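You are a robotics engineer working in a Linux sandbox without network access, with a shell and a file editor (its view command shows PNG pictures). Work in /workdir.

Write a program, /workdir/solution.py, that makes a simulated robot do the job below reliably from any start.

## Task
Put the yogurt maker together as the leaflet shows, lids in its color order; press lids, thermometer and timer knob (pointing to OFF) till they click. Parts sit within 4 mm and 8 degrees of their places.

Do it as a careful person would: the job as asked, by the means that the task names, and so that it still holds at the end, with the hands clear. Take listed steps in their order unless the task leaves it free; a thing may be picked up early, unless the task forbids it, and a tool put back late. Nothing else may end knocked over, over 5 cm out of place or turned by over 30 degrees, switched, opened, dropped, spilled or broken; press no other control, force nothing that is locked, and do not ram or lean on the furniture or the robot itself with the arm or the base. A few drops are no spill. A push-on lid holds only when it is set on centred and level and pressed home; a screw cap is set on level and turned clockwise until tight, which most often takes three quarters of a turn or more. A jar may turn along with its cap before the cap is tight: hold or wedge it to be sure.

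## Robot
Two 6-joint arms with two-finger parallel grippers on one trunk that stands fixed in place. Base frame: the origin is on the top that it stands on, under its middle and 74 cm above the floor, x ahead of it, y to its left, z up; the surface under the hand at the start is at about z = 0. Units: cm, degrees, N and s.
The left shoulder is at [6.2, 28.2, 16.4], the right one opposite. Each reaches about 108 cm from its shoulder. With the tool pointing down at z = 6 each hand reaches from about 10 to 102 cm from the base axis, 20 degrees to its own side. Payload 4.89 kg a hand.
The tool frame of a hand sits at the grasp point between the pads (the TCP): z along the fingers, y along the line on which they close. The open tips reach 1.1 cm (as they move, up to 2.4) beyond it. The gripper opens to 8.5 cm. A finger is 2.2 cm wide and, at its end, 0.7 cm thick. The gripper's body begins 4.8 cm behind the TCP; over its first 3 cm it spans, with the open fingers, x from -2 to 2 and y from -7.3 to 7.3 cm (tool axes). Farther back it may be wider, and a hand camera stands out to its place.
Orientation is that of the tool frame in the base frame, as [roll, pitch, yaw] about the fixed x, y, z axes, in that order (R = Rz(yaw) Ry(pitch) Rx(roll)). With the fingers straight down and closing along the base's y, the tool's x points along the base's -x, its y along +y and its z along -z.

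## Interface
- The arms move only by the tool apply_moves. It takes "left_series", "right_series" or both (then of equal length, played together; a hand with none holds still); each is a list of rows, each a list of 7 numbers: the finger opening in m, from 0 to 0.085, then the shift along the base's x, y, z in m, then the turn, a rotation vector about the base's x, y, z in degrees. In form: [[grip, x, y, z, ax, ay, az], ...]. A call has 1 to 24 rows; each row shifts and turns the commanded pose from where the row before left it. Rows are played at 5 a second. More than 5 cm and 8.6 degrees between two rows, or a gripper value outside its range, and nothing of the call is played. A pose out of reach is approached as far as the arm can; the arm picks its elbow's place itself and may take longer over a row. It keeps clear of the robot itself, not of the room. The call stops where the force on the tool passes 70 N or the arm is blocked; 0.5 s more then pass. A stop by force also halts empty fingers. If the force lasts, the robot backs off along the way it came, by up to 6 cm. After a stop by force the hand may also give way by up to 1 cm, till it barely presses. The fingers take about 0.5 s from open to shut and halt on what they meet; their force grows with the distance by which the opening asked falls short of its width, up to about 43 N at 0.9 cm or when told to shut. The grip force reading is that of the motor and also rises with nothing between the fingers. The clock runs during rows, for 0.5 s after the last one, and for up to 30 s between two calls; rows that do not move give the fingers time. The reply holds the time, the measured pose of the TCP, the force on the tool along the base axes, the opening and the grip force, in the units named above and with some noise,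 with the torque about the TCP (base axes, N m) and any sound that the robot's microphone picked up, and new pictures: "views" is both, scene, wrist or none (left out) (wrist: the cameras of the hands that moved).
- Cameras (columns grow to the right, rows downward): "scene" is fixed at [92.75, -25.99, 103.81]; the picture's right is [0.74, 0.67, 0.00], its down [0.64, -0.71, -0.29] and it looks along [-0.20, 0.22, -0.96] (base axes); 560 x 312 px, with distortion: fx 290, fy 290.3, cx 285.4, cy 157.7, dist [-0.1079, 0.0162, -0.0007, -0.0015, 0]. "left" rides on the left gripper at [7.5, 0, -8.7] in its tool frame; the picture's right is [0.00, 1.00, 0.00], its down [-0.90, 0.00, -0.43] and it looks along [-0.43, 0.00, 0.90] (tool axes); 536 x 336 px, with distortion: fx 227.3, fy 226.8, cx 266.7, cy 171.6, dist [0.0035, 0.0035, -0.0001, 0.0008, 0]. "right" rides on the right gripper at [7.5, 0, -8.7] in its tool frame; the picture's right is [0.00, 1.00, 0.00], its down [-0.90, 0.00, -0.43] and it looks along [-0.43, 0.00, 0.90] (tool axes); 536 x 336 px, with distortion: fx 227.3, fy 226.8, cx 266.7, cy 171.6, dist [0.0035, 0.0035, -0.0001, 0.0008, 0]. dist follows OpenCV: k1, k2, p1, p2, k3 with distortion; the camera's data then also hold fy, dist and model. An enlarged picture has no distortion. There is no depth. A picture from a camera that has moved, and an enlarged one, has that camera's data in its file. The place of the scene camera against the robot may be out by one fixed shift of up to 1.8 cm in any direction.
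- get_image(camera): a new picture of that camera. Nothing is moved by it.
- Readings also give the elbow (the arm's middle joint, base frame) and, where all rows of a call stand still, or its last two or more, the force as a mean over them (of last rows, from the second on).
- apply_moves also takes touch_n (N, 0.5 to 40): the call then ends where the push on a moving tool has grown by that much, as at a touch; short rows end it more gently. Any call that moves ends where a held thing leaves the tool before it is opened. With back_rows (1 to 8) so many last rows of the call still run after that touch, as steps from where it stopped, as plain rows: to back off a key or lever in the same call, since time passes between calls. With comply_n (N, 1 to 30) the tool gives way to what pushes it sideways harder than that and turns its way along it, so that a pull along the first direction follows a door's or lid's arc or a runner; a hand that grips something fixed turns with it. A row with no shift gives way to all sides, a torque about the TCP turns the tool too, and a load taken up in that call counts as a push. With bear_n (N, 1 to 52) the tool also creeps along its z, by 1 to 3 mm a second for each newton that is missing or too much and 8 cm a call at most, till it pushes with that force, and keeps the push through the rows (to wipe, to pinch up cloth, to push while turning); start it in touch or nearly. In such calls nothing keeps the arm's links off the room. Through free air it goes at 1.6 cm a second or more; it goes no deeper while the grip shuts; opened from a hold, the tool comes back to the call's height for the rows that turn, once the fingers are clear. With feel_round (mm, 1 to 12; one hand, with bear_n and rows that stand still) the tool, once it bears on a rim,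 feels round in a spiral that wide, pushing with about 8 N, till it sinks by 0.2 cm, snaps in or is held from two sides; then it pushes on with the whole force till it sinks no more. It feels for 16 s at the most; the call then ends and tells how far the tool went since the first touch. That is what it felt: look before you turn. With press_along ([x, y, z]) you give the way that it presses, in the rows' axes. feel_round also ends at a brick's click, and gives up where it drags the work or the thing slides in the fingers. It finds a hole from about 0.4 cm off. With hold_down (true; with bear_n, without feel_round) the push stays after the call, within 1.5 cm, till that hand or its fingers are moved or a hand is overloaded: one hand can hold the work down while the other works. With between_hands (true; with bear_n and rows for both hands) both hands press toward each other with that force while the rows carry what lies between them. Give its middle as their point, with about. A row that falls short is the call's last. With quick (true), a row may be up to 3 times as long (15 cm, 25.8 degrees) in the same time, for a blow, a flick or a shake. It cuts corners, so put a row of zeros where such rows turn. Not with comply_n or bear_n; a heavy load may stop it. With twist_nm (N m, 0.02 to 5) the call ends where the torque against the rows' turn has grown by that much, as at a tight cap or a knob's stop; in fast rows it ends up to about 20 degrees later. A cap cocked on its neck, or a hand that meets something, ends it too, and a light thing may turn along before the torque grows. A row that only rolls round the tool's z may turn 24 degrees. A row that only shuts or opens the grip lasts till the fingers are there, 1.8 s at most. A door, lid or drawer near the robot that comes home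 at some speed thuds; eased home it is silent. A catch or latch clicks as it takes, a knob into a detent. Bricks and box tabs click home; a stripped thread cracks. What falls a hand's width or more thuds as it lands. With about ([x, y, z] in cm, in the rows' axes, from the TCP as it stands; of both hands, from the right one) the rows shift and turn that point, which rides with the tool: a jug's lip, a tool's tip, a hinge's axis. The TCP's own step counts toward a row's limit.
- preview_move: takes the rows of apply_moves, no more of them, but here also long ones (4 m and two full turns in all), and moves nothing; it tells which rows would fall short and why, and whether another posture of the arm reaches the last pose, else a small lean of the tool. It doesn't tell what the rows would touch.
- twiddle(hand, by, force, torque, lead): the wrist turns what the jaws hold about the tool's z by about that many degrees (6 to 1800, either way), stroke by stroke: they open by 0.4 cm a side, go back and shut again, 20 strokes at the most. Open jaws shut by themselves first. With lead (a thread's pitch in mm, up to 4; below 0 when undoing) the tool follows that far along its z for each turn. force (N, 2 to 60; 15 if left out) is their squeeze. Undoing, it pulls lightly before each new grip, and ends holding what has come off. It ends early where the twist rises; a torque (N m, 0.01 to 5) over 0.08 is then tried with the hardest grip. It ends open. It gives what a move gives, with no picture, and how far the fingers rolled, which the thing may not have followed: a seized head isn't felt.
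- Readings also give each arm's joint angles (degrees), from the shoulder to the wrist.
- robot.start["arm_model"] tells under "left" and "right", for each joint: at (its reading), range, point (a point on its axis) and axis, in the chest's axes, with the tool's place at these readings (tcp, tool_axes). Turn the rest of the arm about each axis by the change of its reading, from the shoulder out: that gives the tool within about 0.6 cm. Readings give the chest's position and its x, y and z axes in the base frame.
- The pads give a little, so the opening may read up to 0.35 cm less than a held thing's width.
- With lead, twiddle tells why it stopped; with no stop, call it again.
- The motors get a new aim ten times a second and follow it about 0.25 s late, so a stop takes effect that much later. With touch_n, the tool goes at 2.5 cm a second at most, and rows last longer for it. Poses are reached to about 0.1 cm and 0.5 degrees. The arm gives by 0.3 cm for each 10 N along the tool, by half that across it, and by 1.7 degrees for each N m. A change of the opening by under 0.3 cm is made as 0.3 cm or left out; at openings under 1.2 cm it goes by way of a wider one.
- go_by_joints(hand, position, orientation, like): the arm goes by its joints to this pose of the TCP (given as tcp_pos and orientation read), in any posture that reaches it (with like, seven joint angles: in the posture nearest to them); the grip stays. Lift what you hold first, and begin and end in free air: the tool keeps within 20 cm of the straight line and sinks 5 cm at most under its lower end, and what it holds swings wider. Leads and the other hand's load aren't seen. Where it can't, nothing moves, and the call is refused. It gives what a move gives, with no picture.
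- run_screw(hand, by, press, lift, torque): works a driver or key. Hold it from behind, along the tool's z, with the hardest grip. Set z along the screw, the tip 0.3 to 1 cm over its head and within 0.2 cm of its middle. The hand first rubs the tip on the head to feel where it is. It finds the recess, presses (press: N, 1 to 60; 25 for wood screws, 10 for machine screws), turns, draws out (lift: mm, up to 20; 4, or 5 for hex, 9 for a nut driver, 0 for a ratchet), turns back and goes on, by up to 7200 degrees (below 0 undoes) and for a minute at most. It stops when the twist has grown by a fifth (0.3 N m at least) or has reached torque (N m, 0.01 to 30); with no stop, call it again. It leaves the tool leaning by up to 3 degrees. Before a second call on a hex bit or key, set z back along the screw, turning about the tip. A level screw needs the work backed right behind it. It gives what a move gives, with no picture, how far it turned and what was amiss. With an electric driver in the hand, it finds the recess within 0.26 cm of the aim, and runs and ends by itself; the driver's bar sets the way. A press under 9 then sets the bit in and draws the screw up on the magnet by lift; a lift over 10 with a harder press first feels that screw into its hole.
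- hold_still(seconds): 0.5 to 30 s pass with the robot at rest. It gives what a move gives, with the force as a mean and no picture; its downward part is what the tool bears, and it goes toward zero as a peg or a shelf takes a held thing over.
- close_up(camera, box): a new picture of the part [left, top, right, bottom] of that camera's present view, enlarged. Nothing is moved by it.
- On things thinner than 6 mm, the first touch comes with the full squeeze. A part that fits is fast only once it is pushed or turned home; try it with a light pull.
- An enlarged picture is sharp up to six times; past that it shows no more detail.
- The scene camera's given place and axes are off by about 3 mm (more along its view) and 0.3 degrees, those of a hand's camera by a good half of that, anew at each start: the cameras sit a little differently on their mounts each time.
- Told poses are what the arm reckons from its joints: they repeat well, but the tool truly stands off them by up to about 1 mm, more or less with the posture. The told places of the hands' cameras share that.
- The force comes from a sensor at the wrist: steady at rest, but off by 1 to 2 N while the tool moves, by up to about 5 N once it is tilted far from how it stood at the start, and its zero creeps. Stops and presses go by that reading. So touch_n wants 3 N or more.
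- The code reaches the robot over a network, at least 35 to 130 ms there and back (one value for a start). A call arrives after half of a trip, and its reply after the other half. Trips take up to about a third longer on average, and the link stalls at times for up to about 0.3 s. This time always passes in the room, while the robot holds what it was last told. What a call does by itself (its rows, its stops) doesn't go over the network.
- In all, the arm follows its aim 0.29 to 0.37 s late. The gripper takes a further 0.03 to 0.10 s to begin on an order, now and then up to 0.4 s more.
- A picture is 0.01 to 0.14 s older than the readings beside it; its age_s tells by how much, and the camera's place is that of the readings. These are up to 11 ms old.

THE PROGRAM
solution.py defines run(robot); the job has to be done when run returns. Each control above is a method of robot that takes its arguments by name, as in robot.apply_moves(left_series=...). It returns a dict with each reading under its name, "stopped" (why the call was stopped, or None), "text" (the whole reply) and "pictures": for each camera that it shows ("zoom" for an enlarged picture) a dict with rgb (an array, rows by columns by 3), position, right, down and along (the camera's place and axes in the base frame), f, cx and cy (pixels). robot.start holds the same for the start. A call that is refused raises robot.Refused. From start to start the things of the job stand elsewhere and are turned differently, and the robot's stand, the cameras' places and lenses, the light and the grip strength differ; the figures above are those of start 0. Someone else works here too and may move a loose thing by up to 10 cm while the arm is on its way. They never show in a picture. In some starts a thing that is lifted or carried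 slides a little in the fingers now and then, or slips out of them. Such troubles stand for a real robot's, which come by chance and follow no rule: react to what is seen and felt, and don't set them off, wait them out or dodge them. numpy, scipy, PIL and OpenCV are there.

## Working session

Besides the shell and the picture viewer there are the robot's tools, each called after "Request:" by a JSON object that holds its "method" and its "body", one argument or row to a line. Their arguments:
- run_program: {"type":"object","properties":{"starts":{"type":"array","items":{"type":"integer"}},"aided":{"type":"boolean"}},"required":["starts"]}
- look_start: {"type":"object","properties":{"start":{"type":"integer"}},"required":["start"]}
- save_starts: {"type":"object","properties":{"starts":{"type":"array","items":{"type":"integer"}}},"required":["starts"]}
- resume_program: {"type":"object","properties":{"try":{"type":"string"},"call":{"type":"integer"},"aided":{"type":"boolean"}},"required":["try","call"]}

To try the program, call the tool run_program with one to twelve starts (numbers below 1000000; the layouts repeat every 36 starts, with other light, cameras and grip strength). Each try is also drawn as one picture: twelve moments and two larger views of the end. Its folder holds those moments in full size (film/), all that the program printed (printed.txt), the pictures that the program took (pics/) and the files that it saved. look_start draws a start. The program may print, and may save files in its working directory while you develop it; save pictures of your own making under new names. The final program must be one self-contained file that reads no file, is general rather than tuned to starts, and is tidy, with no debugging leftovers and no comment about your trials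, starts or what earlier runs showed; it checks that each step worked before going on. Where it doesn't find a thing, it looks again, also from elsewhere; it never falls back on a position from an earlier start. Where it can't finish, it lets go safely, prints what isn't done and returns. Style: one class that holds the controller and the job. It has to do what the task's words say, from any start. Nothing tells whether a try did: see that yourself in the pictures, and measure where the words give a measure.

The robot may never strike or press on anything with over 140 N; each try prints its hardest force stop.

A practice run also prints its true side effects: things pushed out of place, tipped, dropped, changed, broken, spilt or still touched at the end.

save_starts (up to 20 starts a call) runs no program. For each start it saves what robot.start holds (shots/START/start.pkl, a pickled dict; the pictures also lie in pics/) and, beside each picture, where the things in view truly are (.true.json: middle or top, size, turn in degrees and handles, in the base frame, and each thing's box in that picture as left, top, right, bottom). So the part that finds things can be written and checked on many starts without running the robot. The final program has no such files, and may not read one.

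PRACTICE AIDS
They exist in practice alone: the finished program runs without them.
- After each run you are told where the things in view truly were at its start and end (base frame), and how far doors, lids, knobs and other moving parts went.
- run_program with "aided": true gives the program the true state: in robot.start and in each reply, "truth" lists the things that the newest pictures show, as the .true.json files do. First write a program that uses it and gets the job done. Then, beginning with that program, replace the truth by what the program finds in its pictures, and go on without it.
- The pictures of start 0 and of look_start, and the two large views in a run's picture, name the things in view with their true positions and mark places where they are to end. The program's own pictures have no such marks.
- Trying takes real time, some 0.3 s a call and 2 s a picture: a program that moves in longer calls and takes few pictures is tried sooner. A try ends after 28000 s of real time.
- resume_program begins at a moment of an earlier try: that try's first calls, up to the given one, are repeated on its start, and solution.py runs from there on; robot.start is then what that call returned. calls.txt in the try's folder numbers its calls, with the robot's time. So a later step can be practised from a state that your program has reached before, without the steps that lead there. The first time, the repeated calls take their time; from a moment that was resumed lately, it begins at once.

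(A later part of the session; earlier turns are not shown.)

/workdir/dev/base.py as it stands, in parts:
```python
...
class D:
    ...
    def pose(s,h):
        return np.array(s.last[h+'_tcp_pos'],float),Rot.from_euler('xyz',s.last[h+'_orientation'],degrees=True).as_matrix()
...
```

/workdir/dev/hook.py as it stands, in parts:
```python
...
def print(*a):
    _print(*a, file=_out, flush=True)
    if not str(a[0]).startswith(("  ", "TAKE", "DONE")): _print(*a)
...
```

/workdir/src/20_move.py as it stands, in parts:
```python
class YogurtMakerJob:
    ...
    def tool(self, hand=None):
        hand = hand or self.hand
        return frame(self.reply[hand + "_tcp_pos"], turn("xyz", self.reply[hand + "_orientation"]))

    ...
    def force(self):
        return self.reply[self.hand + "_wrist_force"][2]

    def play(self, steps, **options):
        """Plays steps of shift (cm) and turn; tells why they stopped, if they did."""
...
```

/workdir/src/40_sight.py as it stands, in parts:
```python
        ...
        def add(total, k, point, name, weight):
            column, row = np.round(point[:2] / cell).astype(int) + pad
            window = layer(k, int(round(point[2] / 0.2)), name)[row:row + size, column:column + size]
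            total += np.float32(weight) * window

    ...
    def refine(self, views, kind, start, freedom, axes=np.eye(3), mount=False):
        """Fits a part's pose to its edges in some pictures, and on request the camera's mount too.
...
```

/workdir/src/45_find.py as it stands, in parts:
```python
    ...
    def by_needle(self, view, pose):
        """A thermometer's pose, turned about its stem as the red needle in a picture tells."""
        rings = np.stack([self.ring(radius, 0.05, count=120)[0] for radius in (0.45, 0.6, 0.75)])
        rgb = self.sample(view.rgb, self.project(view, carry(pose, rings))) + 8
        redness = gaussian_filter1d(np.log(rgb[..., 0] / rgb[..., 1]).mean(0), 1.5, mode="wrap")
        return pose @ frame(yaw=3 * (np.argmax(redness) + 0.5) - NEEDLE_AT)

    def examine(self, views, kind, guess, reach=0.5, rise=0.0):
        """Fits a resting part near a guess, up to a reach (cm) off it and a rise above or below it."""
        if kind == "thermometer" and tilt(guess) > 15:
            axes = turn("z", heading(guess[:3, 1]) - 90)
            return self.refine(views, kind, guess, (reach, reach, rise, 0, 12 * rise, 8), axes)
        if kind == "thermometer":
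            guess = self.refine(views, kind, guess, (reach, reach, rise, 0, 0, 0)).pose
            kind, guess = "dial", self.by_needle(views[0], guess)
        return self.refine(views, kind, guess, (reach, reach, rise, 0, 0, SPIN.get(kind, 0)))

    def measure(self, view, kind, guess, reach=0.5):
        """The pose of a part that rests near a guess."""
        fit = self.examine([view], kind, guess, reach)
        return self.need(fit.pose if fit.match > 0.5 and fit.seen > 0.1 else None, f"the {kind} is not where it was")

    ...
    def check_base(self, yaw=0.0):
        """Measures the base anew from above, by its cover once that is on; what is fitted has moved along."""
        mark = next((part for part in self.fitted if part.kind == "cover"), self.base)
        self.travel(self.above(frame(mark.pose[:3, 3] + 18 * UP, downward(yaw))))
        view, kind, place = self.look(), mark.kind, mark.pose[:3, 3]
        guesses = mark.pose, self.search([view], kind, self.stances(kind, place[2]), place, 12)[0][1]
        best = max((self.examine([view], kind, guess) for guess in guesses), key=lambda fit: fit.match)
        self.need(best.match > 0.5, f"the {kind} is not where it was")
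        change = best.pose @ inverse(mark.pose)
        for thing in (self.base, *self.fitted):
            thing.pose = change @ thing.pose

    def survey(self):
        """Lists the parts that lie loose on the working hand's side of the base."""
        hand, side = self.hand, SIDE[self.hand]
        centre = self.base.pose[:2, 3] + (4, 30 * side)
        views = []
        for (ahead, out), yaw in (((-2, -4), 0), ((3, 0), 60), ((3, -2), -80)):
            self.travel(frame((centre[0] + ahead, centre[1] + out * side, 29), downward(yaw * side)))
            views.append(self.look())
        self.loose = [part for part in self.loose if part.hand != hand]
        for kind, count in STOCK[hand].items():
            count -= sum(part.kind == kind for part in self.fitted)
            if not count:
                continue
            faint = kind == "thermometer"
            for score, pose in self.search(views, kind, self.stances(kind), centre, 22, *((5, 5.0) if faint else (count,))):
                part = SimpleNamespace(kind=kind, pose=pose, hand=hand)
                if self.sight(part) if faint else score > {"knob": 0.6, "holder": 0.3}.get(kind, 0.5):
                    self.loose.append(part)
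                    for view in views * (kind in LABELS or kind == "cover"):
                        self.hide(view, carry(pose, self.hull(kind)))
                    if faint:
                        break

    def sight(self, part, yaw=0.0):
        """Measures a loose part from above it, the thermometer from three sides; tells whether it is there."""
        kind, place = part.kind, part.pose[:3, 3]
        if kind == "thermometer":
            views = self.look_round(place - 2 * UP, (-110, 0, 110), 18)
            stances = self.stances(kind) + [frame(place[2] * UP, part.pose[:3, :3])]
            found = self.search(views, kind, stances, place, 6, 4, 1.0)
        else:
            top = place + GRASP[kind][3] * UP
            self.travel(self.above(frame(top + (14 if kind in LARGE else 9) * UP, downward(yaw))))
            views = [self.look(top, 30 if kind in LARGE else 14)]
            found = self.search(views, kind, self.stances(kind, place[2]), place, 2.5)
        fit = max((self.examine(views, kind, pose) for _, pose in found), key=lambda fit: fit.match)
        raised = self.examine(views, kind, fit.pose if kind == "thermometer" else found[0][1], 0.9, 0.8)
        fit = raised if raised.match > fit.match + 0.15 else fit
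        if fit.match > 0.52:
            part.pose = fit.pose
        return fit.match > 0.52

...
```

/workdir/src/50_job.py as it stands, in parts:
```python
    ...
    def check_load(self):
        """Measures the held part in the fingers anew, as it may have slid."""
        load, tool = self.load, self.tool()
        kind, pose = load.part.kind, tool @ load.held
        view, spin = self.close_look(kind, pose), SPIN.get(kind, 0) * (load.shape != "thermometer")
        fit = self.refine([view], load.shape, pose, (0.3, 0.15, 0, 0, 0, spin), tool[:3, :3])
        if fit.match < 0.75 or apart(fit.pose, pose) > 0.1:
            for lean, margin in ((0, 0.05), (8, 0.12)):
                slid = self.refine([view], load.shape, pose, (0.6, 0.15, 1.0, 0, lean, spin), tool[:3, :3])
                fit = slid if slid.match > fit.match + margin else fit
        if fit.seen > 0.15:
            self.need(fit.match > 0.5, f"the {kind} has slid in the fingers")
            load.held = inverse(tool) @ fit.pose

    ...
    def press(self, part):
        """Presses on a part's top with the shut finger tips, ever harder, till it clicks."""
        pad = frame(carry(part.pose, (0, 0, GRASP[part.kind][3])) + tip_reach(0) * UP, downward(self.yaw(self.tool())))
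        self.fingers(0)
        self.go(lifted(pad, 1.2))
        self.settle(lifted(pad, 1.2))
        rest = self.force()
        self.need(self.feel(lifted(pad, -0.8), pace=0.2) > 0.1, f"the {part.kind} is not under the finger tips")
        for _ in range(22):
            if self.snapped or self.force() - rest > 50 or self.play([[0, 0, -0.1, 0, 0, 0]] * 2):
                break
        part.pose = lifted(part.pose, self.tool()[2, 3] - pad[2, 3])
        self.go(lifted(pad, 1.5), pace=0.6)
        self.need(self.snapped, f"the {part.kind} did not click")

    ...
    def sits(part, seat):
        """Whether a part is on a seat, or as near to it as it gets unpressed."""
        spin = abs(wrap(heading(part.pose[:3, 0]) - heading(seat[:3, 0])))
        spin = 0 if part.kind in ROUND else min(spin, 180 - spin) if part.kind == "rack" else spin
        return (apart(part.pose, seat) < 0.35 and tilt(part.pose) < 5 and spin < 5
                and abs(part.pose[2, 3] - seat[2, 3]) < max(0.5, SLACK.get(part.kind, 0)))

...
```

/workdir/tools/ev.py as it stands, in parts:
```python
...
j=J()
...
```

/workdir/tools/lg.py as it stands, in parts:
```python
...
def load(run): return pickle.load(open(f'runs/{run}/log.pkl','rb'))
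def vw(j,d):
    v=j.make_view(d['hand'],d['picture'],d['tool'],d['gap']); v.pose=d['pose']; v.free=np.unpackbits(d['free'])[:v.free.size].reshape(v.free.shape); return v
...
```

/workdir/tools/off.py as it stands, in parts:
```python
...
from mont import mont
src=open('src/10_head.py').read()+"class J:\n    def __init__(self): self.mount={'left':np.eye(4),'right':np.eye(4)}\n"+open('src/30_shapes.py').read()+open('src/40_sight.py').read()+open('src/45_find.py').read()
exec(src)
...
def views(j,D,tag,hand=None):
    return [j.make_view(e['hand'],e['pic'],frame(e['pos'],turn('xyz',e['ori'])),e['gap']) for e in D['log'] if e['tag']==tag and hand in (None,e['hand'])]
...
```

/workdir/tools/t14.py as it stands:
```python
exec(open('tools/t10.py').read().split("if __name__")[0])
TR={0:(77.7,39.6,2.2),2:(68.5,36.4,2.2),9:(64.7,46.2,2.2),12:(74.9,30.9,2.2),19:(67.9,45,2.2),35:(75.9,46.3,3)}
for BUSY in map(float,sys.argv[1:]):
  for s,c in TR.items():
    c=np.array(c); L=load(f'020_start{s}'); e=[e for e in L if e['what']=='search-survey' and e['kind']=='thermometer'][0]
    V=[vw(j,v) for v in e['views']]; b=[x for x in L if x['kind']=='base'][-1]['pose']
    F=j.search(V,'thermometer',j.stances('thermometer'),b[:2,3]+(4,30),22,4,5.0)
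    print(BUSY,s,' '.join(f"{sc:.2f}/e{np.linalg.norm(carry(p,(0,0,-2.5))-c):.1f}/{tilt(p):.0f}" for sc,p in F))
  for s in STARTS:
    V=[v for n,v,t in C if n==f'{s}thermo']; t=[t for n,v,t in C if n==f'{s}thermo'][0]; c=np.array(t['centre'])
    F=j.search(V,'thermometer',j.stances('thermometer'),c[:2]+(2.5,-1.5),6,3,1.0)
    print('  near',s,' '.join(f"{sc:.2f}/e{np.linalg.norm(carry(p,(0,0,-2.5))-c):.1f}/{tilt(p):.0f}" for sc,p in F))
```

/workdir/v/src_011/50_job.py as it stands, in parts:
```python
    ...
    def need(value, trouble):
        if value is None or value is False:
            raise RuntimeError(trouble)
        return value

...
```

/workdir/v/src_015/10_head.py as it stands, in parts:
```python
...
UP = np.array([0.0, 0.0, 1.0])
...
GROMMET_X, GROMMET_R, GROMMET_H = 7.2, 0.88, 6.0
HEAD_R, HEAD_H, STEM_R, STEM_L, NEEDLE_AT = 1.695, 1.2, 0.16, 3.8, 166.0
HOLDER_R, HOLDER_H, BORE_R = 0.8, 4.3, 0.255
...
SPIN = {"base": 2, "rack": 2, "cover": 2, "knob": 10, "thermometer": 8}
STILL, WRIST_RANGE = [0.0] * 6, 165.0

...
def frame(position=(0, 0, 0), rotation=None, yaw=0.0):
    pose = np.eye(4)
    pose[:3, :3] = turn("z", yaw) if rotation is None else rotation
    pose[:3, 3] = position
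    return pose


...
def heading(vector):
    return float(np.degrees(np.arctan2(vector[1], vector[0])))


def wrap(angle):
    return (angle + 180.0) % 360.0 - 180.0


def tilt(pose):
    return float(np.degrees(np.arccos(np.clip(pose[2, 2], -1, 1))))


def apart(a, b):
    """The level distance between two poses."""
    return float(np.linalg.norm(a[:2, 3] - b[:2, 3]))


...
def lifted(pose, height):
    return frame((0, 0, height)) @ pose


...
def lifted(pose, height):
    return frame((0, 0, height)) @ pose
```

```bash
cd /workdir && cat > tools/ed.py <<'E'
def sub(s,a,b):
    assert s.count(a)==1,(s.count(a),a); return s.replace(a,b)
def between(s,a,b,new):
    i=s.index(a); k=s.index(b,i); return s[:i]+new+s[k:]
class F:
    def __init__(self,p): self.p=p
    def __enter__(self): self.s=open(self.p).read(); return self
    def __exit__(self,t,*a):
        if t is None: open(self.p,'w').write(self.s)
    def sub(self,a,b): self.s=sub(self.s,a,b)
    def between(self,a,b,new): self.s=between(self.s,a,b,new)
E
python3 - <<'E'
exec(open('tools/ed.py').read())
with F('src/10_head.py') as f: f.sub('1.695, 1.2, 0.16, 3.8, 166.0','1.7, 1.26, 0.16, 3.75, 166.0')
with F('src/45_find.py') as f:
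    f.sub('''            guess = self.refine(views, kind, guess, (reach, reach, rise, 0, 0, 0)).pose
            kind, guess = "dial", self.by_needle(views[0], guess)
''','''            fit = self.refine(views, kind, guess, (reach, reach, rise, 0, 0, 0))
            for spin in (13, 8):
                fit = self.refine(views, "dial", self.by_needle(views[0], fit.pose), (reach, reach, rise, 0, 0, spin))
            return fit
''')
    f.sub(', ((3, -2), -80))',')')
with F('src/50_job.py') as f:
    f.between('        for _ in range(22):','        self.need(self.snapped, f','''        pushes = 0
        while pushes < 22 and not self.snapped and self.force() - rest < 50:
            pushes += 1
            if self.play([[0, 0, -0.1, 0, 0, 0]] * 2):
                break
        part.pose = lifted(part.pose, self.tool()[2, 3] - pad[2, 3])
        self.play([[0, 0, 0.4, 0, 0, 0]] * 8)
''')
    f.sub('''        pushes = 0
        while pushes < 22 and not self.snapped and self.force() - rest < 50:
            pushes += 1
            if self.play([[0, 0, -0.1, 0, 0, 0]] * 2):
                break
''','''        for _ in range(22):
            if self.snapped or self.force() - rest > 50 or self.play([[0, 0, -0.1, 0, 0, 0]] * 2):
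                break
''')
    f.sub('''        return (apart(part.pose, seat) < 0.35 and tilt(part.pose) < 5 and spin < 5
''','''        return (apart(part.pose, seat) < (0.6 if part.kind == "thermometer" else 0.35) and tilt(part.pose) < 5 and spin < 4
''')
E
sed -i 's/V=\[vw(j,v) for v in e\[.views.\]\]/V=[vw(j,v) for v in e["views"][:2]]/' tools/t14.py; python3 tools/t14.py 0 | head -8; python3 tools/t13.py | cut -c1-150; python3 - <<'E'
exec(open('tools/ev.py').read())
for r in ('021_start2','021_start0','021_start3'):
    seen=set()
    for e in load(r):
        if e['kind']=='dial' and e['true'] and e['index'] not in seen and apart(e['pose'],frame(e['true']['centre']))<1 and e['true']['tilt']<10 and len(seen)<8:
            seen.add(e['index']); V=[vw(j,v) for v in e['views']]; c=np.array(e['true']['centre']); R=[]
            for k in range(6):
                T=frame(c+2.5*UP+(*np.random.uniform(-.3,.3,2),0.1)); f=j.examine(V,'thermometer',T); R.append((wrap(heading(f.pose[:3,0])-e['true']['yaw']),f.match))
            print(r,e['index'],e['what'],len(V),e['true']['tilt'],np.array(R).T.ravel())
E
```

```text
0.0 0 0.69/e0.0/90 0.54/e28.2/90 0.53/e22.5/90 0.47/e0.1/90
0.0 2 0.71/e1.7/145 0.45/e23.5/90 0.35/e24.7/90 0.33/e4.8/68
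0.0 9 0.73/e2.4/145 0.63/e3.3/145 0.58/e24.3/90 0.57/e3.8/0
0.0 12 0.70/e1.4/68 0.59/e0.9/68 0.52/e31.0/68 0.48/e23.7/90
0.0 19 0.77/e2.5/145 0.68/e4.2/68 0.53/e25.0/68 0.53/e30.0/68
0.0 35 0.69/e0.8/90 0.64/e7.9/0 0.51/e28.7/90 0.32/e43.5/90
  near 0 0.74/e0.0/90 0.67/e0.1/90 0.64/e2.7/145
  near 1 0.77/e0.1/90 0.65/e1.2/90 0.63/e4.1/145
0 True 0.74 1.7s m0.70 e[ 0.01  0.01 -0.  ] t90 z2.20 | m0.69 e[-0.    0.02 -0.01] t89 z2.22 | m0.87 d0.02 | m0.59 d0.07 | m0.86 d0.05
1 True 0.77 1.7s m0.70 e[ 0.07 -0.04 -0.  ] t90 z2.20 | m0.70 e[ 0.   -0.08  0.14] t90 z2.33 | m0.83 d0.02 | m0.65 d0.09 | m0.82 d0.04
2 True 0.75 1.6s m0.59 e[-0.04  0.01 -0.  ] t90 z2.20 | m0.61 e[-0.04  0.01  0.06] t90 z2.27 | m0.69 d0.02 | m0.57 d0.04 | m0.64 d0.07
9 True 0.79 1.5s m0.58 e[ 0.04  0.06 -0.  ] t90 z2.20 | m0.61 e[0.01 0.08 0.1 ] t91 z2.27 | m0.75 d0.01 | m0.60 d0.02 | m0.56 d0.07
11 True 0.74 1.6s m0.61 e[ 0.06  0.06 -0.  ] t90 z2.20 | m0.76 e[0.03 0.02 0.16] t90 z2.35 | m0.85 d0.03 | m0.64 d0.06 | m0.79 d0.07
12 True 0.78 1.7s m0.65 e[-0.01 -0.01 -0.  ] t90 z2.20 | m0.63 e[-0.01 -0.01  0.02] t90 z2.21 | m0.82 d0.01 | m0.59 d0.03 | m0.70 d0.03
14 True 0.76 1.6s m0.71 e[ 0.09 -0.04 -0.  ] t90 z2.20 | m0.77 e[ 0.02 -0.05  0.13] t91 z2.31 | m0.76 d0.02 | m0.78 d0.03 | m0.77 d0.06
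19 True 0.74 1.6s m0.60 e[ 0.02 -0.01 -0.  ] t90 z2.20 | m0.66 e[ 0.08 -0.04  0.16] t91 z2.33 | m0.81 d0.10 | m0.59 d0.04 | m0.68 d0.01
21 True 0.78 1.5s m0.70 e[ 0.06  0.   -0.  ] t90 z2.20 | m0.69 e[0.05 0.01 0.08] t90 z2.26 | m0.76 d0.02 | m0.58 d0.04 | m0.77 d0.03
26 True 0.76 1.6s m0.62 e[ 0.07  0.07 -0.  ] t90 z2.20 | m0.65 e[0.06 0.06 0.08] t90 z2.27 | m0.81 d0.03 | m0.70 d0.05 | m0.68 d0.10
30 True 0.74 1.8s m0.67 e[-0.04 -0.03 -0.  ] t90 z2.20 | m0.60 e[-0.08 -0.03  0.04] t90 z2.23 | m0.74 d0.02 | m0.71 d0.05 | m0.76 d0.06
35 True 0.75 1.5s m0.75 e[ 0.11 -0.02  0.05] t145 z1.00 | m0.80 e[ 0.11 -0.03  0.13] t145 z1.07 | m0.83 d0.05 | m0.88 d0.03 | m0.73 d0.03
[(array([-7.59, -0.05, 21.69]), -0.20017453301380783), (array([ 2.38,  7.16, 21.76]), -109.6), (array([ 2.7 , -6.91, 21.75]), -249.90104719701947)]
021_start2 144 sight 3 4 [-0.03 -0.02 -0.03 -0.03 -0.03 -0.03  0.84  0.84  0.84  0.84  0.84  0.84]
021_start2 145 take 1 4 [-1.35 -1.35 -1.35 -1.35 -1.35 -1.35  0.98  0.98  0.98  0.98  0.98  0.98]
021_start2 146 take 1 5 [-1.92 -1.92 -1.92 -1.92 -1.92 -1.92  0.95  0.95  0.95  0.95  0.95  0.95]
021_start2 147 put 1 4 [0.1  0.1  0.1  0.1  0.1  0.1  0.89 0.89 0.89 0.89 0.89 0.89]
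021_start2 150 sight 3 4 [0.1  0.1  0.1  0.1  0.1  0.1  0.76 0.76 0.76 0.76 0.76 0.76]
021_start0 144 sight 3 2 [0.27 0.27 0.27 0.27 0.27 0.27 0.86 0.86 0.86 0.86 0.86 0.86]
021_start0 145 take 1 2 [-0.26 -0.26 -0.26 -0.26 -0.26 -0.26  1.    1.    1.    1.    1.    1.  ]
021_start0 146 take 1 1 [0.04 0.04 0.04 0.04 0.04 0.04 0.98 0.98 0.98 0.98 0.98 0.98]
021_start0 147 put 1 1 [-0.57 -0.58 -0.57 -0.58 -0.58 -0.58  0.99  0.99  0.99  0.99  0.99  0.99]
021_start3 75 sight 3 0 [-0.34 -0.34 -0.34 -0.34 -0.34 -0.34  0.93  0.93  0.93  0.93  0.93  0.93]
021_start3 130 sight 3 0 [-0.32 -0.32 -0.32 -0.32 -0.32 -0.32  0.91  0.91  0.91  0.91  0.91  0.91]
021_start3 131 take 1 0 [-0.34 -0.34 -0.34 -0.34 -0.34 -0.34  1.    1.    1.    1.    1.    1.  ]
021_start3 132 take 1 0 [ -0.4   -0.4   -0.4   -0.4  -56.06  -0.4    0.99   0.99   0.99   0.99   0.28   0.99]
021_start3 133 check_load 1 0 [-0.39 -0.39 -0.39 -0.39 -0.39 -0.39  0.98  0.98  0.98  0.98  0.98  0.98]
021_start3 136 check_load 1 0 [-0.38 -0.38 -0.38 -0.38 -0.38 -0.38  0.98  0.98  0.98  0.98  0.98  0.98]
021_start3 137 put 1 0 [-0.39 -0.39 -0.39 -0.39 -0.39 -0.39  1.    1.    1.    1.    1.    1.  ]
```

```bash
cd /workdir && python3 - <<'E'
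exec(open('tools/ed.py').read())
with F('src/10_head.py') as f: f.sub('STILL, WRIST_RANGE','# The share of an outline that has to be found.\nMATCH = 0.48\nSTILL, WRIST_RANGE')
with F('src/45_find.py') as f:
    f.s=f.s.replace('fit.match > 0.52','fit.match > MATCH').replace('fit.match > 0.5 ','fit.match > MATCH ').replace('best.match > 0.5,','best.match > MATCH,')
    f.sub('''        self.loose = [part for part in self.loose if part.hand != hand]
''','''        placed = [part for part in self.loose if part.hand == hand and apart(part.pose, self.base.pose) < 14]
        self.loose = [part for part in self.loose if part.hand != hand]
''')
    f.sub('''                    if faint:
                        break
''','''                    if faint:
                        break
            if sum(part.kind == kind for part in self.loose) < count:
                self.loose += [part for part in placed if part.kind == kind]
''')
with F('src/50_job.py') as f:
    f.s=f.s.replace('fit.match > 0.5 ','fit.match > MATCH ').replace('fit.match > 0.5,','fit.match > MATCH,')
E
grep -n "match >" src/*.py | cut -c1-140; ./build.sh
```

```text
src/45_find.py:65:        return self.need(fit.pose if fit.match > MATCH and fit.seen > 0.1 else None, f"the {kind} is not where it was")
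src/45_find.py:88:        return fit.match > 0.7
src/45_find.py:97:        self.need(best.match > MATCH, f"the {kind} is not where it was")
src/45_find.py:142:        fit = raised if raised.match > fit.match + 0.15 else fit
src/45_find.py:143:        if fit.match > MATCH:
src/45_find.py:145:        return fit.match > MATCH
src/50_job.py:40:            part.pose = self.need(fit.pose if fit.match > MATCH else None, f"the {kind} is held askew")
src/50_job.py:61:                fit = slid if slid.match > fit.match + margin else fit
src/50_job.py:63:            self.need(fit.match > MATCH, f"the {kind} has slid in the fingers")
1190 solution.py
```

Request:
{"method": "run_program", "body": {
  "starts": [35,2,12,24,9,15,17,1],
  "aided": true
}}

```text
start 35: the program ran to its end; ended at 979 s after 602 calls; force stops 0; side effects: none; picture: runs/022_start35/film.png
truly, at the start (base frame, cm): yogurt maker base middle [62.1, -1.1, 2.9], turned -6.0 degrees; jar rack middle [54.9, -28.5, 2.8], turned 83.0 degrees; yogurt jar middle [74.2, -38.6, 3.9], turned 83.0 degrees; yogurt jar middle [66.4, -37.6, 3.9], turned 83.0 degrees; yogurt jar middle [75.1, -30.7, 3.9], turned 83.0 degrees; yogurt jar middle [67.3, -29.8, 3.9], turned 83.0 degrees; yogurt jar middle [76.0, -22.9, 3.9], turned 83.0 degrees; yogurt jar middle [68.2, -22.0, 3.9], turned 83.0 degrees; clear cover middle [54.6, 26.8, 4.4], turned 92.0 degrees; red jar lid middle [67.6, 26.2, 1.1], turned 92.0 degrees; red jar lid middle [75.1, 34.5, 1.1], turned 92.0 degrees; yellow jar lid middle [75.7, 18.5, 1.1], turned 92.0 degrees; yellow jar lid middle [67.3, 34.2, 1.1], turned 92.0 degrees; blue jar lid middle [75.4, 26.5, 1.1], turned 92.0 degrees; blue jar lid middle [67.9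, 18.2, 1.1], turned 92.0 degrees; dial thermometer middle [75.9, 46.3, 3.0], turned 165.0 degrees
truly, at the end (base frame, cm): yogurt maker base middle [62.2, -1.1, 2.9], turned -6.0 degrees; jar rack middle [62.6, 1.1, 4.5], turned -7.0 degrees; yogurt jar middle [69.3, -3.6, 5.6], turned 28.0 degrees; yogurt jar middle [70.1, 4.1, 5.6], turned 124.0 degrees; yogurt jar middle [61.9, -2.8, 5.6], turned 43.0 degrees; yogurt jar middle [63.0, 4.9, 5.6], turned 43.0 degrees; yogurt jar middle [55.0, -2.0, 5.6], turned 93.0 degrees; yogurt jar middle [56.0, 5.7, 5.6], turned -7.0 degrees; clear cover middle [62.5, 0.9, 8.9], turned -6.0 degrees; red jar lid middle [55.0, -2.0, 8.7], turned 92.0 degrees; red jar lid middle [56.0, 5.7, 8.7], turned 127.0 degrees; yellow jar lid middle [61.9, -2.8, 8.7], turned 122.0 degrees; yellow jar lid middle [63.0, 4.9, 8.7], turned 92.0 degrees; blue jar lid middle [70.1, 4.1, 8.7], turned 92.0 degrees; blue jar lid middle [69.3, -3.6, 8.7], turned 86.0 degrees; dial thermometer middle [69.7, 0.1, 9.8], turned -7.0 degrees
Trying again: the blue is not where it was
NOT SIGHTED blue c399
SLID blue c426 [ 0.08  0.02 -0.13] [-0.  0.  0.] gap 5.28

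start 2: the program ran to its end; ended at 889 s after 569 calls; force stops 0; side effects: none; picture: runs/022_start2/film.png
truly, at the start (base frame, cm): yogurt maker base middle [57.5, -5.7, 2.9], turned 86.0 degrees; jar rack middle [49.5, -33.6, 2.8], turned 85.0 degrees; yogurt jar middle [69.2, -43.0, 3.9], turned 85.0 degrees; yogurt jar middle [61.3, -42.4, 3.9], turned 85.0 degrees; yogurt jar middle [69.9, -35.1, 3.9], turned 85.0 degrees; yogurt jar middle [62.0, -34.5, 3.9], turned 85.0 degrees; yogurt jar middle [70.5, -27.3, 3.9], turned 85.0 degrees; yogurt jar middle [61.7, -27.5, 3.9], turned 23.0 degrees; clear cover middle [49.9, 22.7, 4.4], turned 91.0 degrees; red jar lid middle [62.8, 22.0, 1.1], turned 91.0 degrees; red jar lid middle [70.4, 30.2, 1.1], turned 91.0 degrees; yellow jar lid middle [70.8, 14.2, 1.1], turned 91.0 degrees; yellow jar lid middle [62.6, 30.0, 1.1], turned 91.0 degrees; blue jar lid middle [70.6, 22.2, 1.1], turned 91.0 degrees; blue jar lid middle [63.0, 14.0, 1.1], turned 91.0 degrees; dial thermometer middle [68.5, 36.4, 2.2], turned 107.0 degrees
truly, at the end (base frame, cm): yogurt maker base middle [57.5, -5.7, 2.9], turned 86.0 degrees; jar rack middle [55.4, -5.5, 4.5], turned 86.0 degrees; yogurt jar middle [59.9, 1.5, 5.6], turned 120.0 degrees; yogurt jar middle [52.2, 1.9, 5.6], turned 36.0 degrees; yogurt jar middle [59.4, -5.8, 5.6], turned 45.0 degrees; yogurt jar middle [51.6, -5.1, 5.6], turned 45.0 degrees; yogurt jar middle [58.8, -12.9, 5.6], turned 6.0 degrees; yogurt jar middle [51.0, -12.4, 5.6], turned 103.0 degrees; clear cover middle [55.3, -5.5, 8.9], turned 86.0 degrees; red jar lid middle [51.0, -12.4, 8.7], turned 116.0 degrees; red jar lid middle [58.8, -12.9, 8.7],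 turned 121.0 degrees; yellow jar lid middle [59.4, -5.8, 8.7], turned 127.0 degrees; yellow jar lid middle [51.6, -5.1, 8.7], turned 92.0 degrees; blue jar lid middle [59.9, 1.5, 8.7], turned 91.0 degrees; blue jar lid middle [52.2, 1.9, 8.7], turned 92.0 degrees; dial thermometer middle [55.9, 1.6, 9.8], turned 87.0 degrees

start 12: the program ran to its end; ended at 440 s after 307 calls; force stops 1, the hardest at 70 N; side effects: none; picture: runs/022_start12/film.png
truly, at the start (base frame, cm): yogurt maker base middle [65.9, -11.9, 2.9], turned 93.0 degrees; jar rack middle [53.9, -40.7, 2.8], turned 93.0 degrees; yogurt jar middle [74.6, -47.6, 3.9], turned 93.0 degrees; yogurt jar middle [66.7, -47.9, 3.9], turned 93.0 degrees; yogurt jar middle [74.3, -39.7, 3.9], turned 93.0 degrees; yogurt jar middle [66.4, -40.0, 3.9], turned 93.0 degrees; yogurt jar middle [73.9, -31.8, 3.9], turned 93.0 degrees; yogurt jar middle [66.0, -32.2, 3.9], turned 93.0 degrees; clear cover middle [54.3, 17.8, 4.4], turned 88.0 degrees; red jar lid middle [67.1, 16.5, 1.1], turned 88.0 degrees; red jar lid middle [75.1, 24.3, 1.1], turned 88.0 degrees; yellow jar lid middle [74.7, 8.3, 1.1], turned 88.0 degrees; yellow jar lid middle [67.3, 24.5, 1.1], turned 88.0 degrees; blue jar lid middle [74.9, 16.3, 1.1], turned 88.0 degrees; blue jar lid middle [66.9, 8.5, 1.1], turned 88.0 degrees; dial thermometer middle [74.9, 30.9, 2.2], turned 154.0 degrees
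truly, at the end (base frame, cm): yogurt maker base middle [65.9, -11.9, 2.9], turned 93.0 degrees; jar rack middle [63.7, -12.0, 4.5], turned 93.0 degrees; yogurt jar middle [59.4, -5.0, 5.6], turned 53.0 degrees; yogurt jar middle [68.6, -53.1, 2.9], turned 20.0 degrees; yogurt jar middle [67.6, -11.7, 5.6], turned 134.0 degrees; yogurt jar middle [59.8, -12.1, 5.6], turned 135.0 degrees; yogurt jar middle [68.0, -19.0, 5.6], turned 93.0 degrees; yogurt jar middle [60.2, -19.4, 5.6], turned 178.0 degrees; clear cover middle [54.3, 17.8, 4.4], turned 88.0 degrees; red jar lid middle [67.1, 16.5, 1.1], turned 88.0 degrees; red jar lid middle [75.1, 24.3, 1.1], turned 88.0 degrees; yellow jar lid middle [74.7, 8.3, 1.1], turned 88.0 degrees; yellow jar lid middle [67.3, 24.5, 1.1], turned 88.0 degrees; blue jar lid middle [74.9, 16.3, 1.1], turned 88.0 degrees; blue jar lid middle [66.9, 8.5, 1.1], turned 88.0 degrees; dial thermometer middle [74.9, 30.9, 2.2], turned 154.0 degrees
SLID knob c40 [-0.06  0.03 -0.56] [-0.    0.    1.06] gap 2.68
STOP c48 88.4 stopped in row 8 (right hand): the force on the tool passed its limit at 70 N (the readings are from after the stop); the commanded pose is now the measured one
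SLID jar c101 [-0.15  0.04  0.  ] [ 0.  0. -0.] gap 4.68
STOP c149 224.5 stopped in row 6 (right hand): the held thing left the tool; the commanded pose is now the measured one
Trying again: the jar slipped out of the fingers
NOT SIGHTED jar c153
SLID jar c201 [-0.1   0.03  0.35] [-0.  0. -0.] gap 4.64
STOP c228 330.2 stopped in row 5 (right hand): the held thing left the tool; the commanded pose is now the measured one
Trying again: the jar slipped out of the fingers
NOT SIGHTED jar c232
Trying again: no jar is in sight
Trying again: no jar is in sight
Trying again: no jar is in sight
Trying again: no jar is in sight
Trying again: no jar is in sight
Trying again: no jar is in sight
Trying again: no jar is in sight
CRASH Traceback (most recent call last):
  File "solution.py", line 1186, in run
    YogurtMakerJob(Spy(robot)).run()
    ~~~~~~~~~~~~~~~~~~~~~~~~~~~~~~^^
  File "solution.py", line 1097, in run
    jars = [self.fit("jar", rack, frame((*hole, 0))) for hole in HOLES]
            ~~~~~~~~^^^^^^^^^^^^^^^^^^^^^^^^^^^^^^^^
  File "solution.py", line 1165, in fit
    part = super().fit(*a); print(f"DONE {part.kind} c{self.robot.calls} t={self.reply['time_s']} in base {carry(inverse(self.base.pose), part.pose[:3, 3])}")
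  File "solution.py", line 1078, in fit
    raise RuntimeError("gave up on the " + kind)
RuntimeError: gave up on the jar

start 24: the program ran to its end; ended at 827 s after 504 calls; force stops 0; side effects: none; picture: runs/022_start24/film.png
truly, at the start (base frame, cm): yogurt maker base middle [48.8, -2.3, 2.9], turned -179.0 degrees; jar rack middle [39.3, -28.5, 2.8], turned 90.0 degrees; yogurt jar middle [59.7, -36.3, 3.9], turned 90.0 degrees; yogurt jar middle [51.8, -36.3, 3.9], turned 90.0 degrees; yogurt jar middle [59.7, -28.4, 3.9], turned 90.0 degrees; yogurt jar middle [51.8, -28.4, 3.9], turned 90.0 degrees; yogurt jar middle [59.7, -20.5, 3.9], turned 90.0 degrees; yogurt jar middle [51.8, -20.5, 3.9], turned 90.0 degrees; clear cover middle [39.3, 27.0, 4.4], turned 90.0 degrees; red jar lid middle [52.2, 26.0, 1.1], turned 90.0 degrees; red jar lid middle [60.0, 34.0, 1.1], turned 90.0 degrees; yellow jar lid middle [60.0, 18.0, 1.1], turned 90.0 degrees; yellow jar lid middle [52.2, 34.0, 1.1], turned 90.0 degrees; blue jar lid middle [60.0, 26.0, 1.1], turned 90.0 degrees; blue jar lid middle [52.2, 18.0, 1.1], turned 90.0 degrees; dial thermometer middle [57.3, 40.8, 3.4], turned 90.0 degrees
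truly, at the end (base frame, cm): yogurt maker base middle [48.7, -2.2, 2.9], turned -179.0 degrees; jar rack middle [48.8, -4.4, 4.5], turned 1.0 degrees; yogurt jar middle [41.6, -0.8, 5.6], turned 40.0 degrees; yogurt jar middle [41.7, -8.4, 5.6], turned 140.0 degrees; yogurt jar middle [48.8, -0.5, 5.6], turned 130.0 degrees; yogurt jar middle [48.9, -8.3, 5.6], turned 130.0 degrees; yogurt jar middle [56.0, -0.3, 5.6], turned -159.0 degrees; yogurt jar middle [56.0, -8.2, 5.6], turned 80.0 degrees; clear cover middle [48.9, -4.4, 8.9], turned -179.0 degrees; red jar lid middle [56.0, -0.3, 8.7], turned 90.0 degrees; red jar lid middle [56.0, -8.2, 8.7], turned 125.0 degrees; yellow jar lid middle [48.8, -0.5, 8.7], turned 125.0 degrees; yellow jar lid middle [48.9, -8.3, 8.7], turned 90.0 degrees; blue jar lid middle [41.6, -0.8, 8.7], turned 90.0 degrees; blue jar lid middle [41.7, -8.4, 8.7], turned 90.0 degrees; dial thermometer middle [41.7, -4.6, 9.7], turned -180.0 degrees
SPIRAL c46 ["right joints allow a turn about the tool's z of: [60.0, -290.0]", 'the right tool went since the first touch: [-0.1, 0.12, 0.02]', 'stopped in row 3 (right hand): it sank and bears again, or is held from two sides; the commanded pose is now the measured one']
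STOP c46 93.3 stopped in row 3 (right hand): it sank and bears again, or is held from two sides; the commanded pose is now the measured one
Trying again: the jar is not where it was
NOT SIGHTED jar c114

start 9: the program ran to its end; ended at 889 s after 563 calls; force stops 0; side effects: none; picture: runs/022_start9/film.png
truly, at the start (base frame, cm): yogurt maker base middle [57.3, 3.6, 2.9], turned 84.0 degrees; jar rack middle [44.3, -23.5, 2.8], turned 90.0 degrees; yogurt jar middle [64.0, -30.5, 3.9], turned 142.0 degrees; yogurt jar middle [56.8, -31.3, 3.9], turned 90.0 degrees; yogurt jar middle [64.7, -23.4, 3.9], turned 90.0 degrees; yogurt jar middle [56.8, -23.4, 3.9], turned 90.0 degrees; yogurt jar middle [66.3, -14.5, 3.9], turned -134.0 degrees; yogurt jar middle [56.8, -15.5, 3.9], turned 90.0 degrees; clear cover middle [44.3, 32.0, 4.4], turned 90.0 degrees; red jar lid middle [57.2, 31.0, 1.1], turned 90.0 degrees; red jar lid middle [65.0, 39.0, 1.1], turned 90.0 degrees; yellow jar lid middle [65.0, 23.0, 1.1], turned 90.0 degrees; yellow jar lid middle [57.2, 39.0, 1.1], turned 90.0 degrees; blue jar lid middle [65.0, 31.0, 1.1], turned 90.0 degrees; blue jar lid middle [57.2, 23.0, 1.1], turned 90.0 degrees; dial thermometer middle [64.7, 46.2, 2.2], turned -157.0 degrees
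truly, at the end (base frame, cm): yogurt maker base middle [57.3, 3.6, 2.9], turned 84.0 degrees; jar rack middle [55.3, 3.8, 4.5], turned 84.0 degrees; yogurt jar middle [59.9, 10.5, 5.6], turned 171.0 degrees; yogurt jar middle [52.3, 11.3, 5.6], turned 40.0 degrees; yogurt jar middle [59.2, 3.4, 5.6], turned 44.0 degrees; yogurt jar middle [51.5, 4.2, 5.6], turned 125.0 degrees; yogurt jar middle [58.4, -3.8, 5.6], turned 154.0 degrees; yogurt jar middle [50.6, -2.9, 5.6], turned 165.0 degrees; clear cover middle [55.2, 3.8, 8.9], turned 84.0 degrees; red jar lid middle [58.4, -3.8, 8.7], turned 90.0 degrees; red jar lid middle [50.6, -2.9, 8.7], turned 134.0 degrees; yellow jar lid middle [59.2, 3.4, 8.7], turned 125.0 degrees; yellow jar lid middle [51.5, 4.2, 8.7], turned 90.0 degrees; blue jar lid middle [52.3, 11.3, 8.7], turned 90.0 degrees; blue jar lid middle [59.9, 10.5, 8.7], turned 95.0 degrees; dial thermometer middle [56.0, 11.0, 9.7], turned 82.0 degrees
SLID yellow c361 [-0.17 -0.03  0.28] [-0.  0.  0.] gap 5.28

start 15: the program ran to its end; ended at 833 s after 530 calls; force stops 0; side effects: none; picture: runs/022_start15/film.png
truly, at the start (base frame, cm): yogurt maker base middle [48.0, 3.5, 2.9], turned -87.0 degrees; jar rack middle [39.7, -27.4, 2.8], turned 96.0 degrees; yogurt jar middle [60.8, -33.2, 3.9], turned 96.0 degrees; yogurt jar middle [52.9, -34.0, 3.9], turned 96.0 degrees; yogurt jar middle [58.9, -24.8, 3.9], turned -149.0 degrees; yogurt jar middle [52.2, -26.1, 3.9], turned 96.0 degrees; yogurt jar middle [59.3, -17.5, 3.9], turned 96.0 degrees; yogurt jar middle [51.4, -18.3, 3.9], turned 96.0 degrees; clear cover middle [39.3, 32.0, 4.4], turned 90.0 degrees; red jar lid middle [52.2, 31.0, 1.1],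 turned 90.0 degrees; red jar lid middle [60.0, 39.0, 1.1], turned 90.0 degrees; yellow jar lid middle [60.0, 23.0, 1.1], turned 90.0 degrees; yellow jar lid middle [51.5, 40.6, 1.1], turned -3.0 degrees; blue jar lid middle [60.0, 31.0, 1.1], turned 90.0 degrees; blue jar lid middle [52.2, 23.0, 1.1], turned 90.0 degrees; dial thermometer middle [57.3, 45.8, 3.4], turned 90.0 degrees
truly, at the end (base frame, cm): yogurt maker base middle [48.0, 3.5, 2.9], turned -87.0 degrees; jar rack middle [50.1, 3.6, 4.5], turned 93.0 degrees; yogurt jar middle [46.7, -3.8, 5.6], turned 141.0 degrees; yogurt jar middle [54.3, -3.3, 5.6], turned 56.0 degrees; yogurt jar middle [54.0, 3.9, 5.6], turned -124.0 degrees; yogurt jar middle [46.2, 3.3, 5.6], turned 131.0 degrees; yogurt jar middle [45.8, 10.6, 5.6], turned 15.0 degrees; clear cover middle [50.1, 3.5, 8.9], turned -87.0 degrees; red jar lid middle [45.8, 10.6, 8.7], turned 90.0 degrees; red jar lid middle [53.8, 11.0, 8.7], turned 125.0 degrees; yellow jar lid middle [54.0, 3.9, 8.7], turned 60.0 degrees; yellow jar lid middle [46.2, 3.3, 8.7], turned -7.0 degrees; blue jar lid middle [46.7, -3.8, 8.7], turned 90.0 degrees; blue jar lid middle [54.3, -3.3, 8.7], turned 84.0 degrees; dial thermometer middle [50.4, -3.6, 9.7], turned -88.0 degrees; timer knob middle [39.8, -4.3, 4.9], turned -87.0 degrees
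SLID knob c36 [-0.09 -0.1   0.19] [ 0.  -0.   0.6] gap 2.73
SLID yellow c327 [-0.11  0.05  0.12] [ 0.  0. -0.] gap 5.29
SLID yellow c331 [-0.05  0.    0.16] [ 0.  0. -0.] gap 5.29

start 17: the program ran to its end; ended at 866 s after 525 calls; force stops 0; side effects: yogurt maker leaflet is still touched; picture: runs/022_start17/film.png
truly, at the start (base frame, cm): yogurt maker base middle [52.0, 8.9, 2.9], turned -4.0 degrees; jar rack middle [39.5, -20.3, 2.8], turned 97.0 degrees; yogurt jar middle [60.4, -24.7, 3.9], turned 10.0 degrees; yogurt jar middle [52.9, -26.5, 3.9], turned 97.0 degrees; yogurt jar middle [59.8, -17.7, 3.9], turned 97.0 degrees; yogurt jar middle [51.9, -18.7, 3.9], turned 97.0 degrees; yogurt jar middle [58.8, -9.9, 3.9], turned 97.0 degrees; yogurt jar middle [50.7, -9.8, 3.9], turned 24.0 degrees; clear cover middle [39.3, 37.0, 4.4], turned 90.0 degrees; red jar lid middle [52.2, 36.0, 1.1], turned 90.0 degrees; red jar lid middle [60.0, 44.0, 1.1], turned 90.0 degrees; yellow jar lid middle [60.0, 28.0, 1.1], turned 90.0 degrees; yellow jar lid middle [52.2, 44.0, 1.1], turned 90.0 degrees; blue jar lid middle [60.0, 36.0, 1.1], turned 90.0 degrees; blue jar lid middle [52.2, 28.0, 1.1], turned 90.0 degrees; dial thermometer middle [57.3, 50.8, 3.4], turned 90.0 degrees
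truly, at the end (base frame, cm): yogurt maker base middle [52.1, 8.9, 2.9], turned -4.0 degrees; jar rack middle [52.3, 11.1, 4.5], turned 176.0 degrees; yogurt jar middle [59.7, 14.4, 5.6], turned 55.0 degrees; yogurt jar middle [59.1, 6.7, 5.6], turned 48.0 degrees; yogurt jar middle [52.6, 14.9, 5.6], turned 131.0 degrees; yogurt jar middle [52.2, 7.2, 5.6], turned 128.0 degrees; yogurt jar middle [45.0, 7.7, 5.6], turned 178.0 degrees; yogurt jar middle [45.5, 15.5, 5.6], turned -7.0 degrees; clear cover middle [39.7, 37.0, 4.4], turned 90.0 degrees; red jar lid middle [45.0, 7.7, 8.7], turned 125.0 degrees; red jar lid middle [45.5, 15.5, 8.7], turned 125.0 degrees; yellow jar lid middle [52.6, 14.9, 8.7], turned 125.0 degrees; yellow jar lid middle [52.2, 7.2, 8.7], turned 90.0 degrees; blue jar lid middle [59.1, 6.7, 8.7], turned 90.0 degrees; blue jar lid middle [59.7, 14.4, 8.7], turned 90.0 degrees; dial thermometer middle [57.6, 50.9, 3.4], turned 91.0 degrees
SLID knob c38 [ 0.07  0.18 -0.  ] [ 0.   -0.    0.51] gap 2.69
SLID yellow c319 [-0.08 -0.01  0.15] [ 0. -0. -0.] gap 5.29
Trying again: no cover is in sight
Trying again: no cover is in sight
Trying again: no cover is in sight
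Trying again: no cover is in sight
Trying again: no cover is in sight
Trying again: no cover is in sight
Trying again: no cover is in sight
CRASH Traceback (most recent call last):
  File "solution.py", line 1186, in run
    YogurtMakerJob(Spy(robot)).run()
    ~~~~~~~~~~~~~~~~~~~~~~~~~~~~~~^^
  File "solution.py", line 1101, in run
    cover = self.fit("cover", base, frame((0, 0, LEDGE_Z)))
  File "solution.py", line 1165, in fit
    part = super().fit(*a); print(f"DONE {part.kind} c{self.robot.calls} t={self.reply['time_s']} in base {carry(inverse(self.base.pose), part.pose[:3, 3])}")
  File "solution.py", line 1078, in fit
    raise RuntimeError("gave up on the " + kind)
RuntimeError: gave up on the cover

start 1: the program ran to its end; ended at 867 s after 552 calls; force stops 0; side effects: none; picture: runs/022_start1/film.png
truly, at the start (base frame, cm): yogurt maker base middle [51.8, -10.5, 2.9], turned 89.0 degrees; jar rack middle [43.2, -37.6, 2.8], turned 89.0 degrees; yogurt jar middle [63.4, -45.7, 3.9], turned 89.0 degrees; yogurt jar middle [55.5, -45.6, 3.9], turned 89.0 degrees; yogurt jar middle [63.6, -37.8, 3.9], turned 89.0 degrees; yogurt jar middle [55.7, -37.7, 3.9], turned 89.0 degrees; yogurt jar middle [63.7, -29.9, 3.9], turned 89.0 degrees; yogurt jar middle [55.8, -29.8, 3.9], turned 89.0 degrees; clear cover middle [44.9, 18.6, 4.4], turned 90.0 degrees; red jar lid middle [57.8, 17.6, 1.1], turned 90.0 degrees; red jar lid middle [65.6, 25.6, 1.1], turned 90.0 degrees; yellow jar lid middle [66.3, 10.8, 1.1], turned -6.0 degrees; yellow jar lid middle [57.8, 25.6, 1.1], turned 90.0 degrees; blue jar lid middle [65.6, 17.6, 1.1], turned 90.0 degrees; blue jar lid middle [57.8, 9.6, 1.1], turned 90.0 degrees; dial thermometer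 middle [58.2, 31.8, 2.2], turned -139.0 degrees
truly, at the end (base frame, cm): yogurt maker base middle [51.8, -10.5, 2.9], turned 89.0 degrees; jar rack middle [49.7, -10.4, 4.5], turned 89.0 degrees; yogurt jar middle [53.8, -3.3, 5.6], turned 130.0 degrees; yogurt jar middle [46.0, -3.1, 5.6], turned 44.0 degrees; yogurt jar middle [53.6, -10.5, 5.6], turned 49.0 degrees; yogurt jar middle [45.9, -10.4, 5.6], turned 129.0 degrees; yogurt jar middle [53.4, -17.8, 5.6], turned 9.0 degrees; yogurt jar middle [45.6, -17.5, 5.6], turned 89.0 degrees; clear cover middle [49.7, -10.5, 8.9], turned 88.0 degrees; red jar lid middle [53.4, -17.8, 8.7], turned 90.0 degrees; red jar lid middle [45.6, -17.5, 8.7], turned 125.0 degrees; yellow jar lid middle [53.6, -10.5, 8.7], turned 34.0 degrees; yellow jar lid middle [45.9, -10.4, 8.7], turned 65.0 degrees; blue jar lid middle [53.8, -3.3, 8.7], turned 90.0 degrees; blue jar lid middle [46.0, -3.1, 8.7], turned 90.0 degrees; dial thermometer middle [49.9, -3.3, 9.8], turned 87.0 degrees
```

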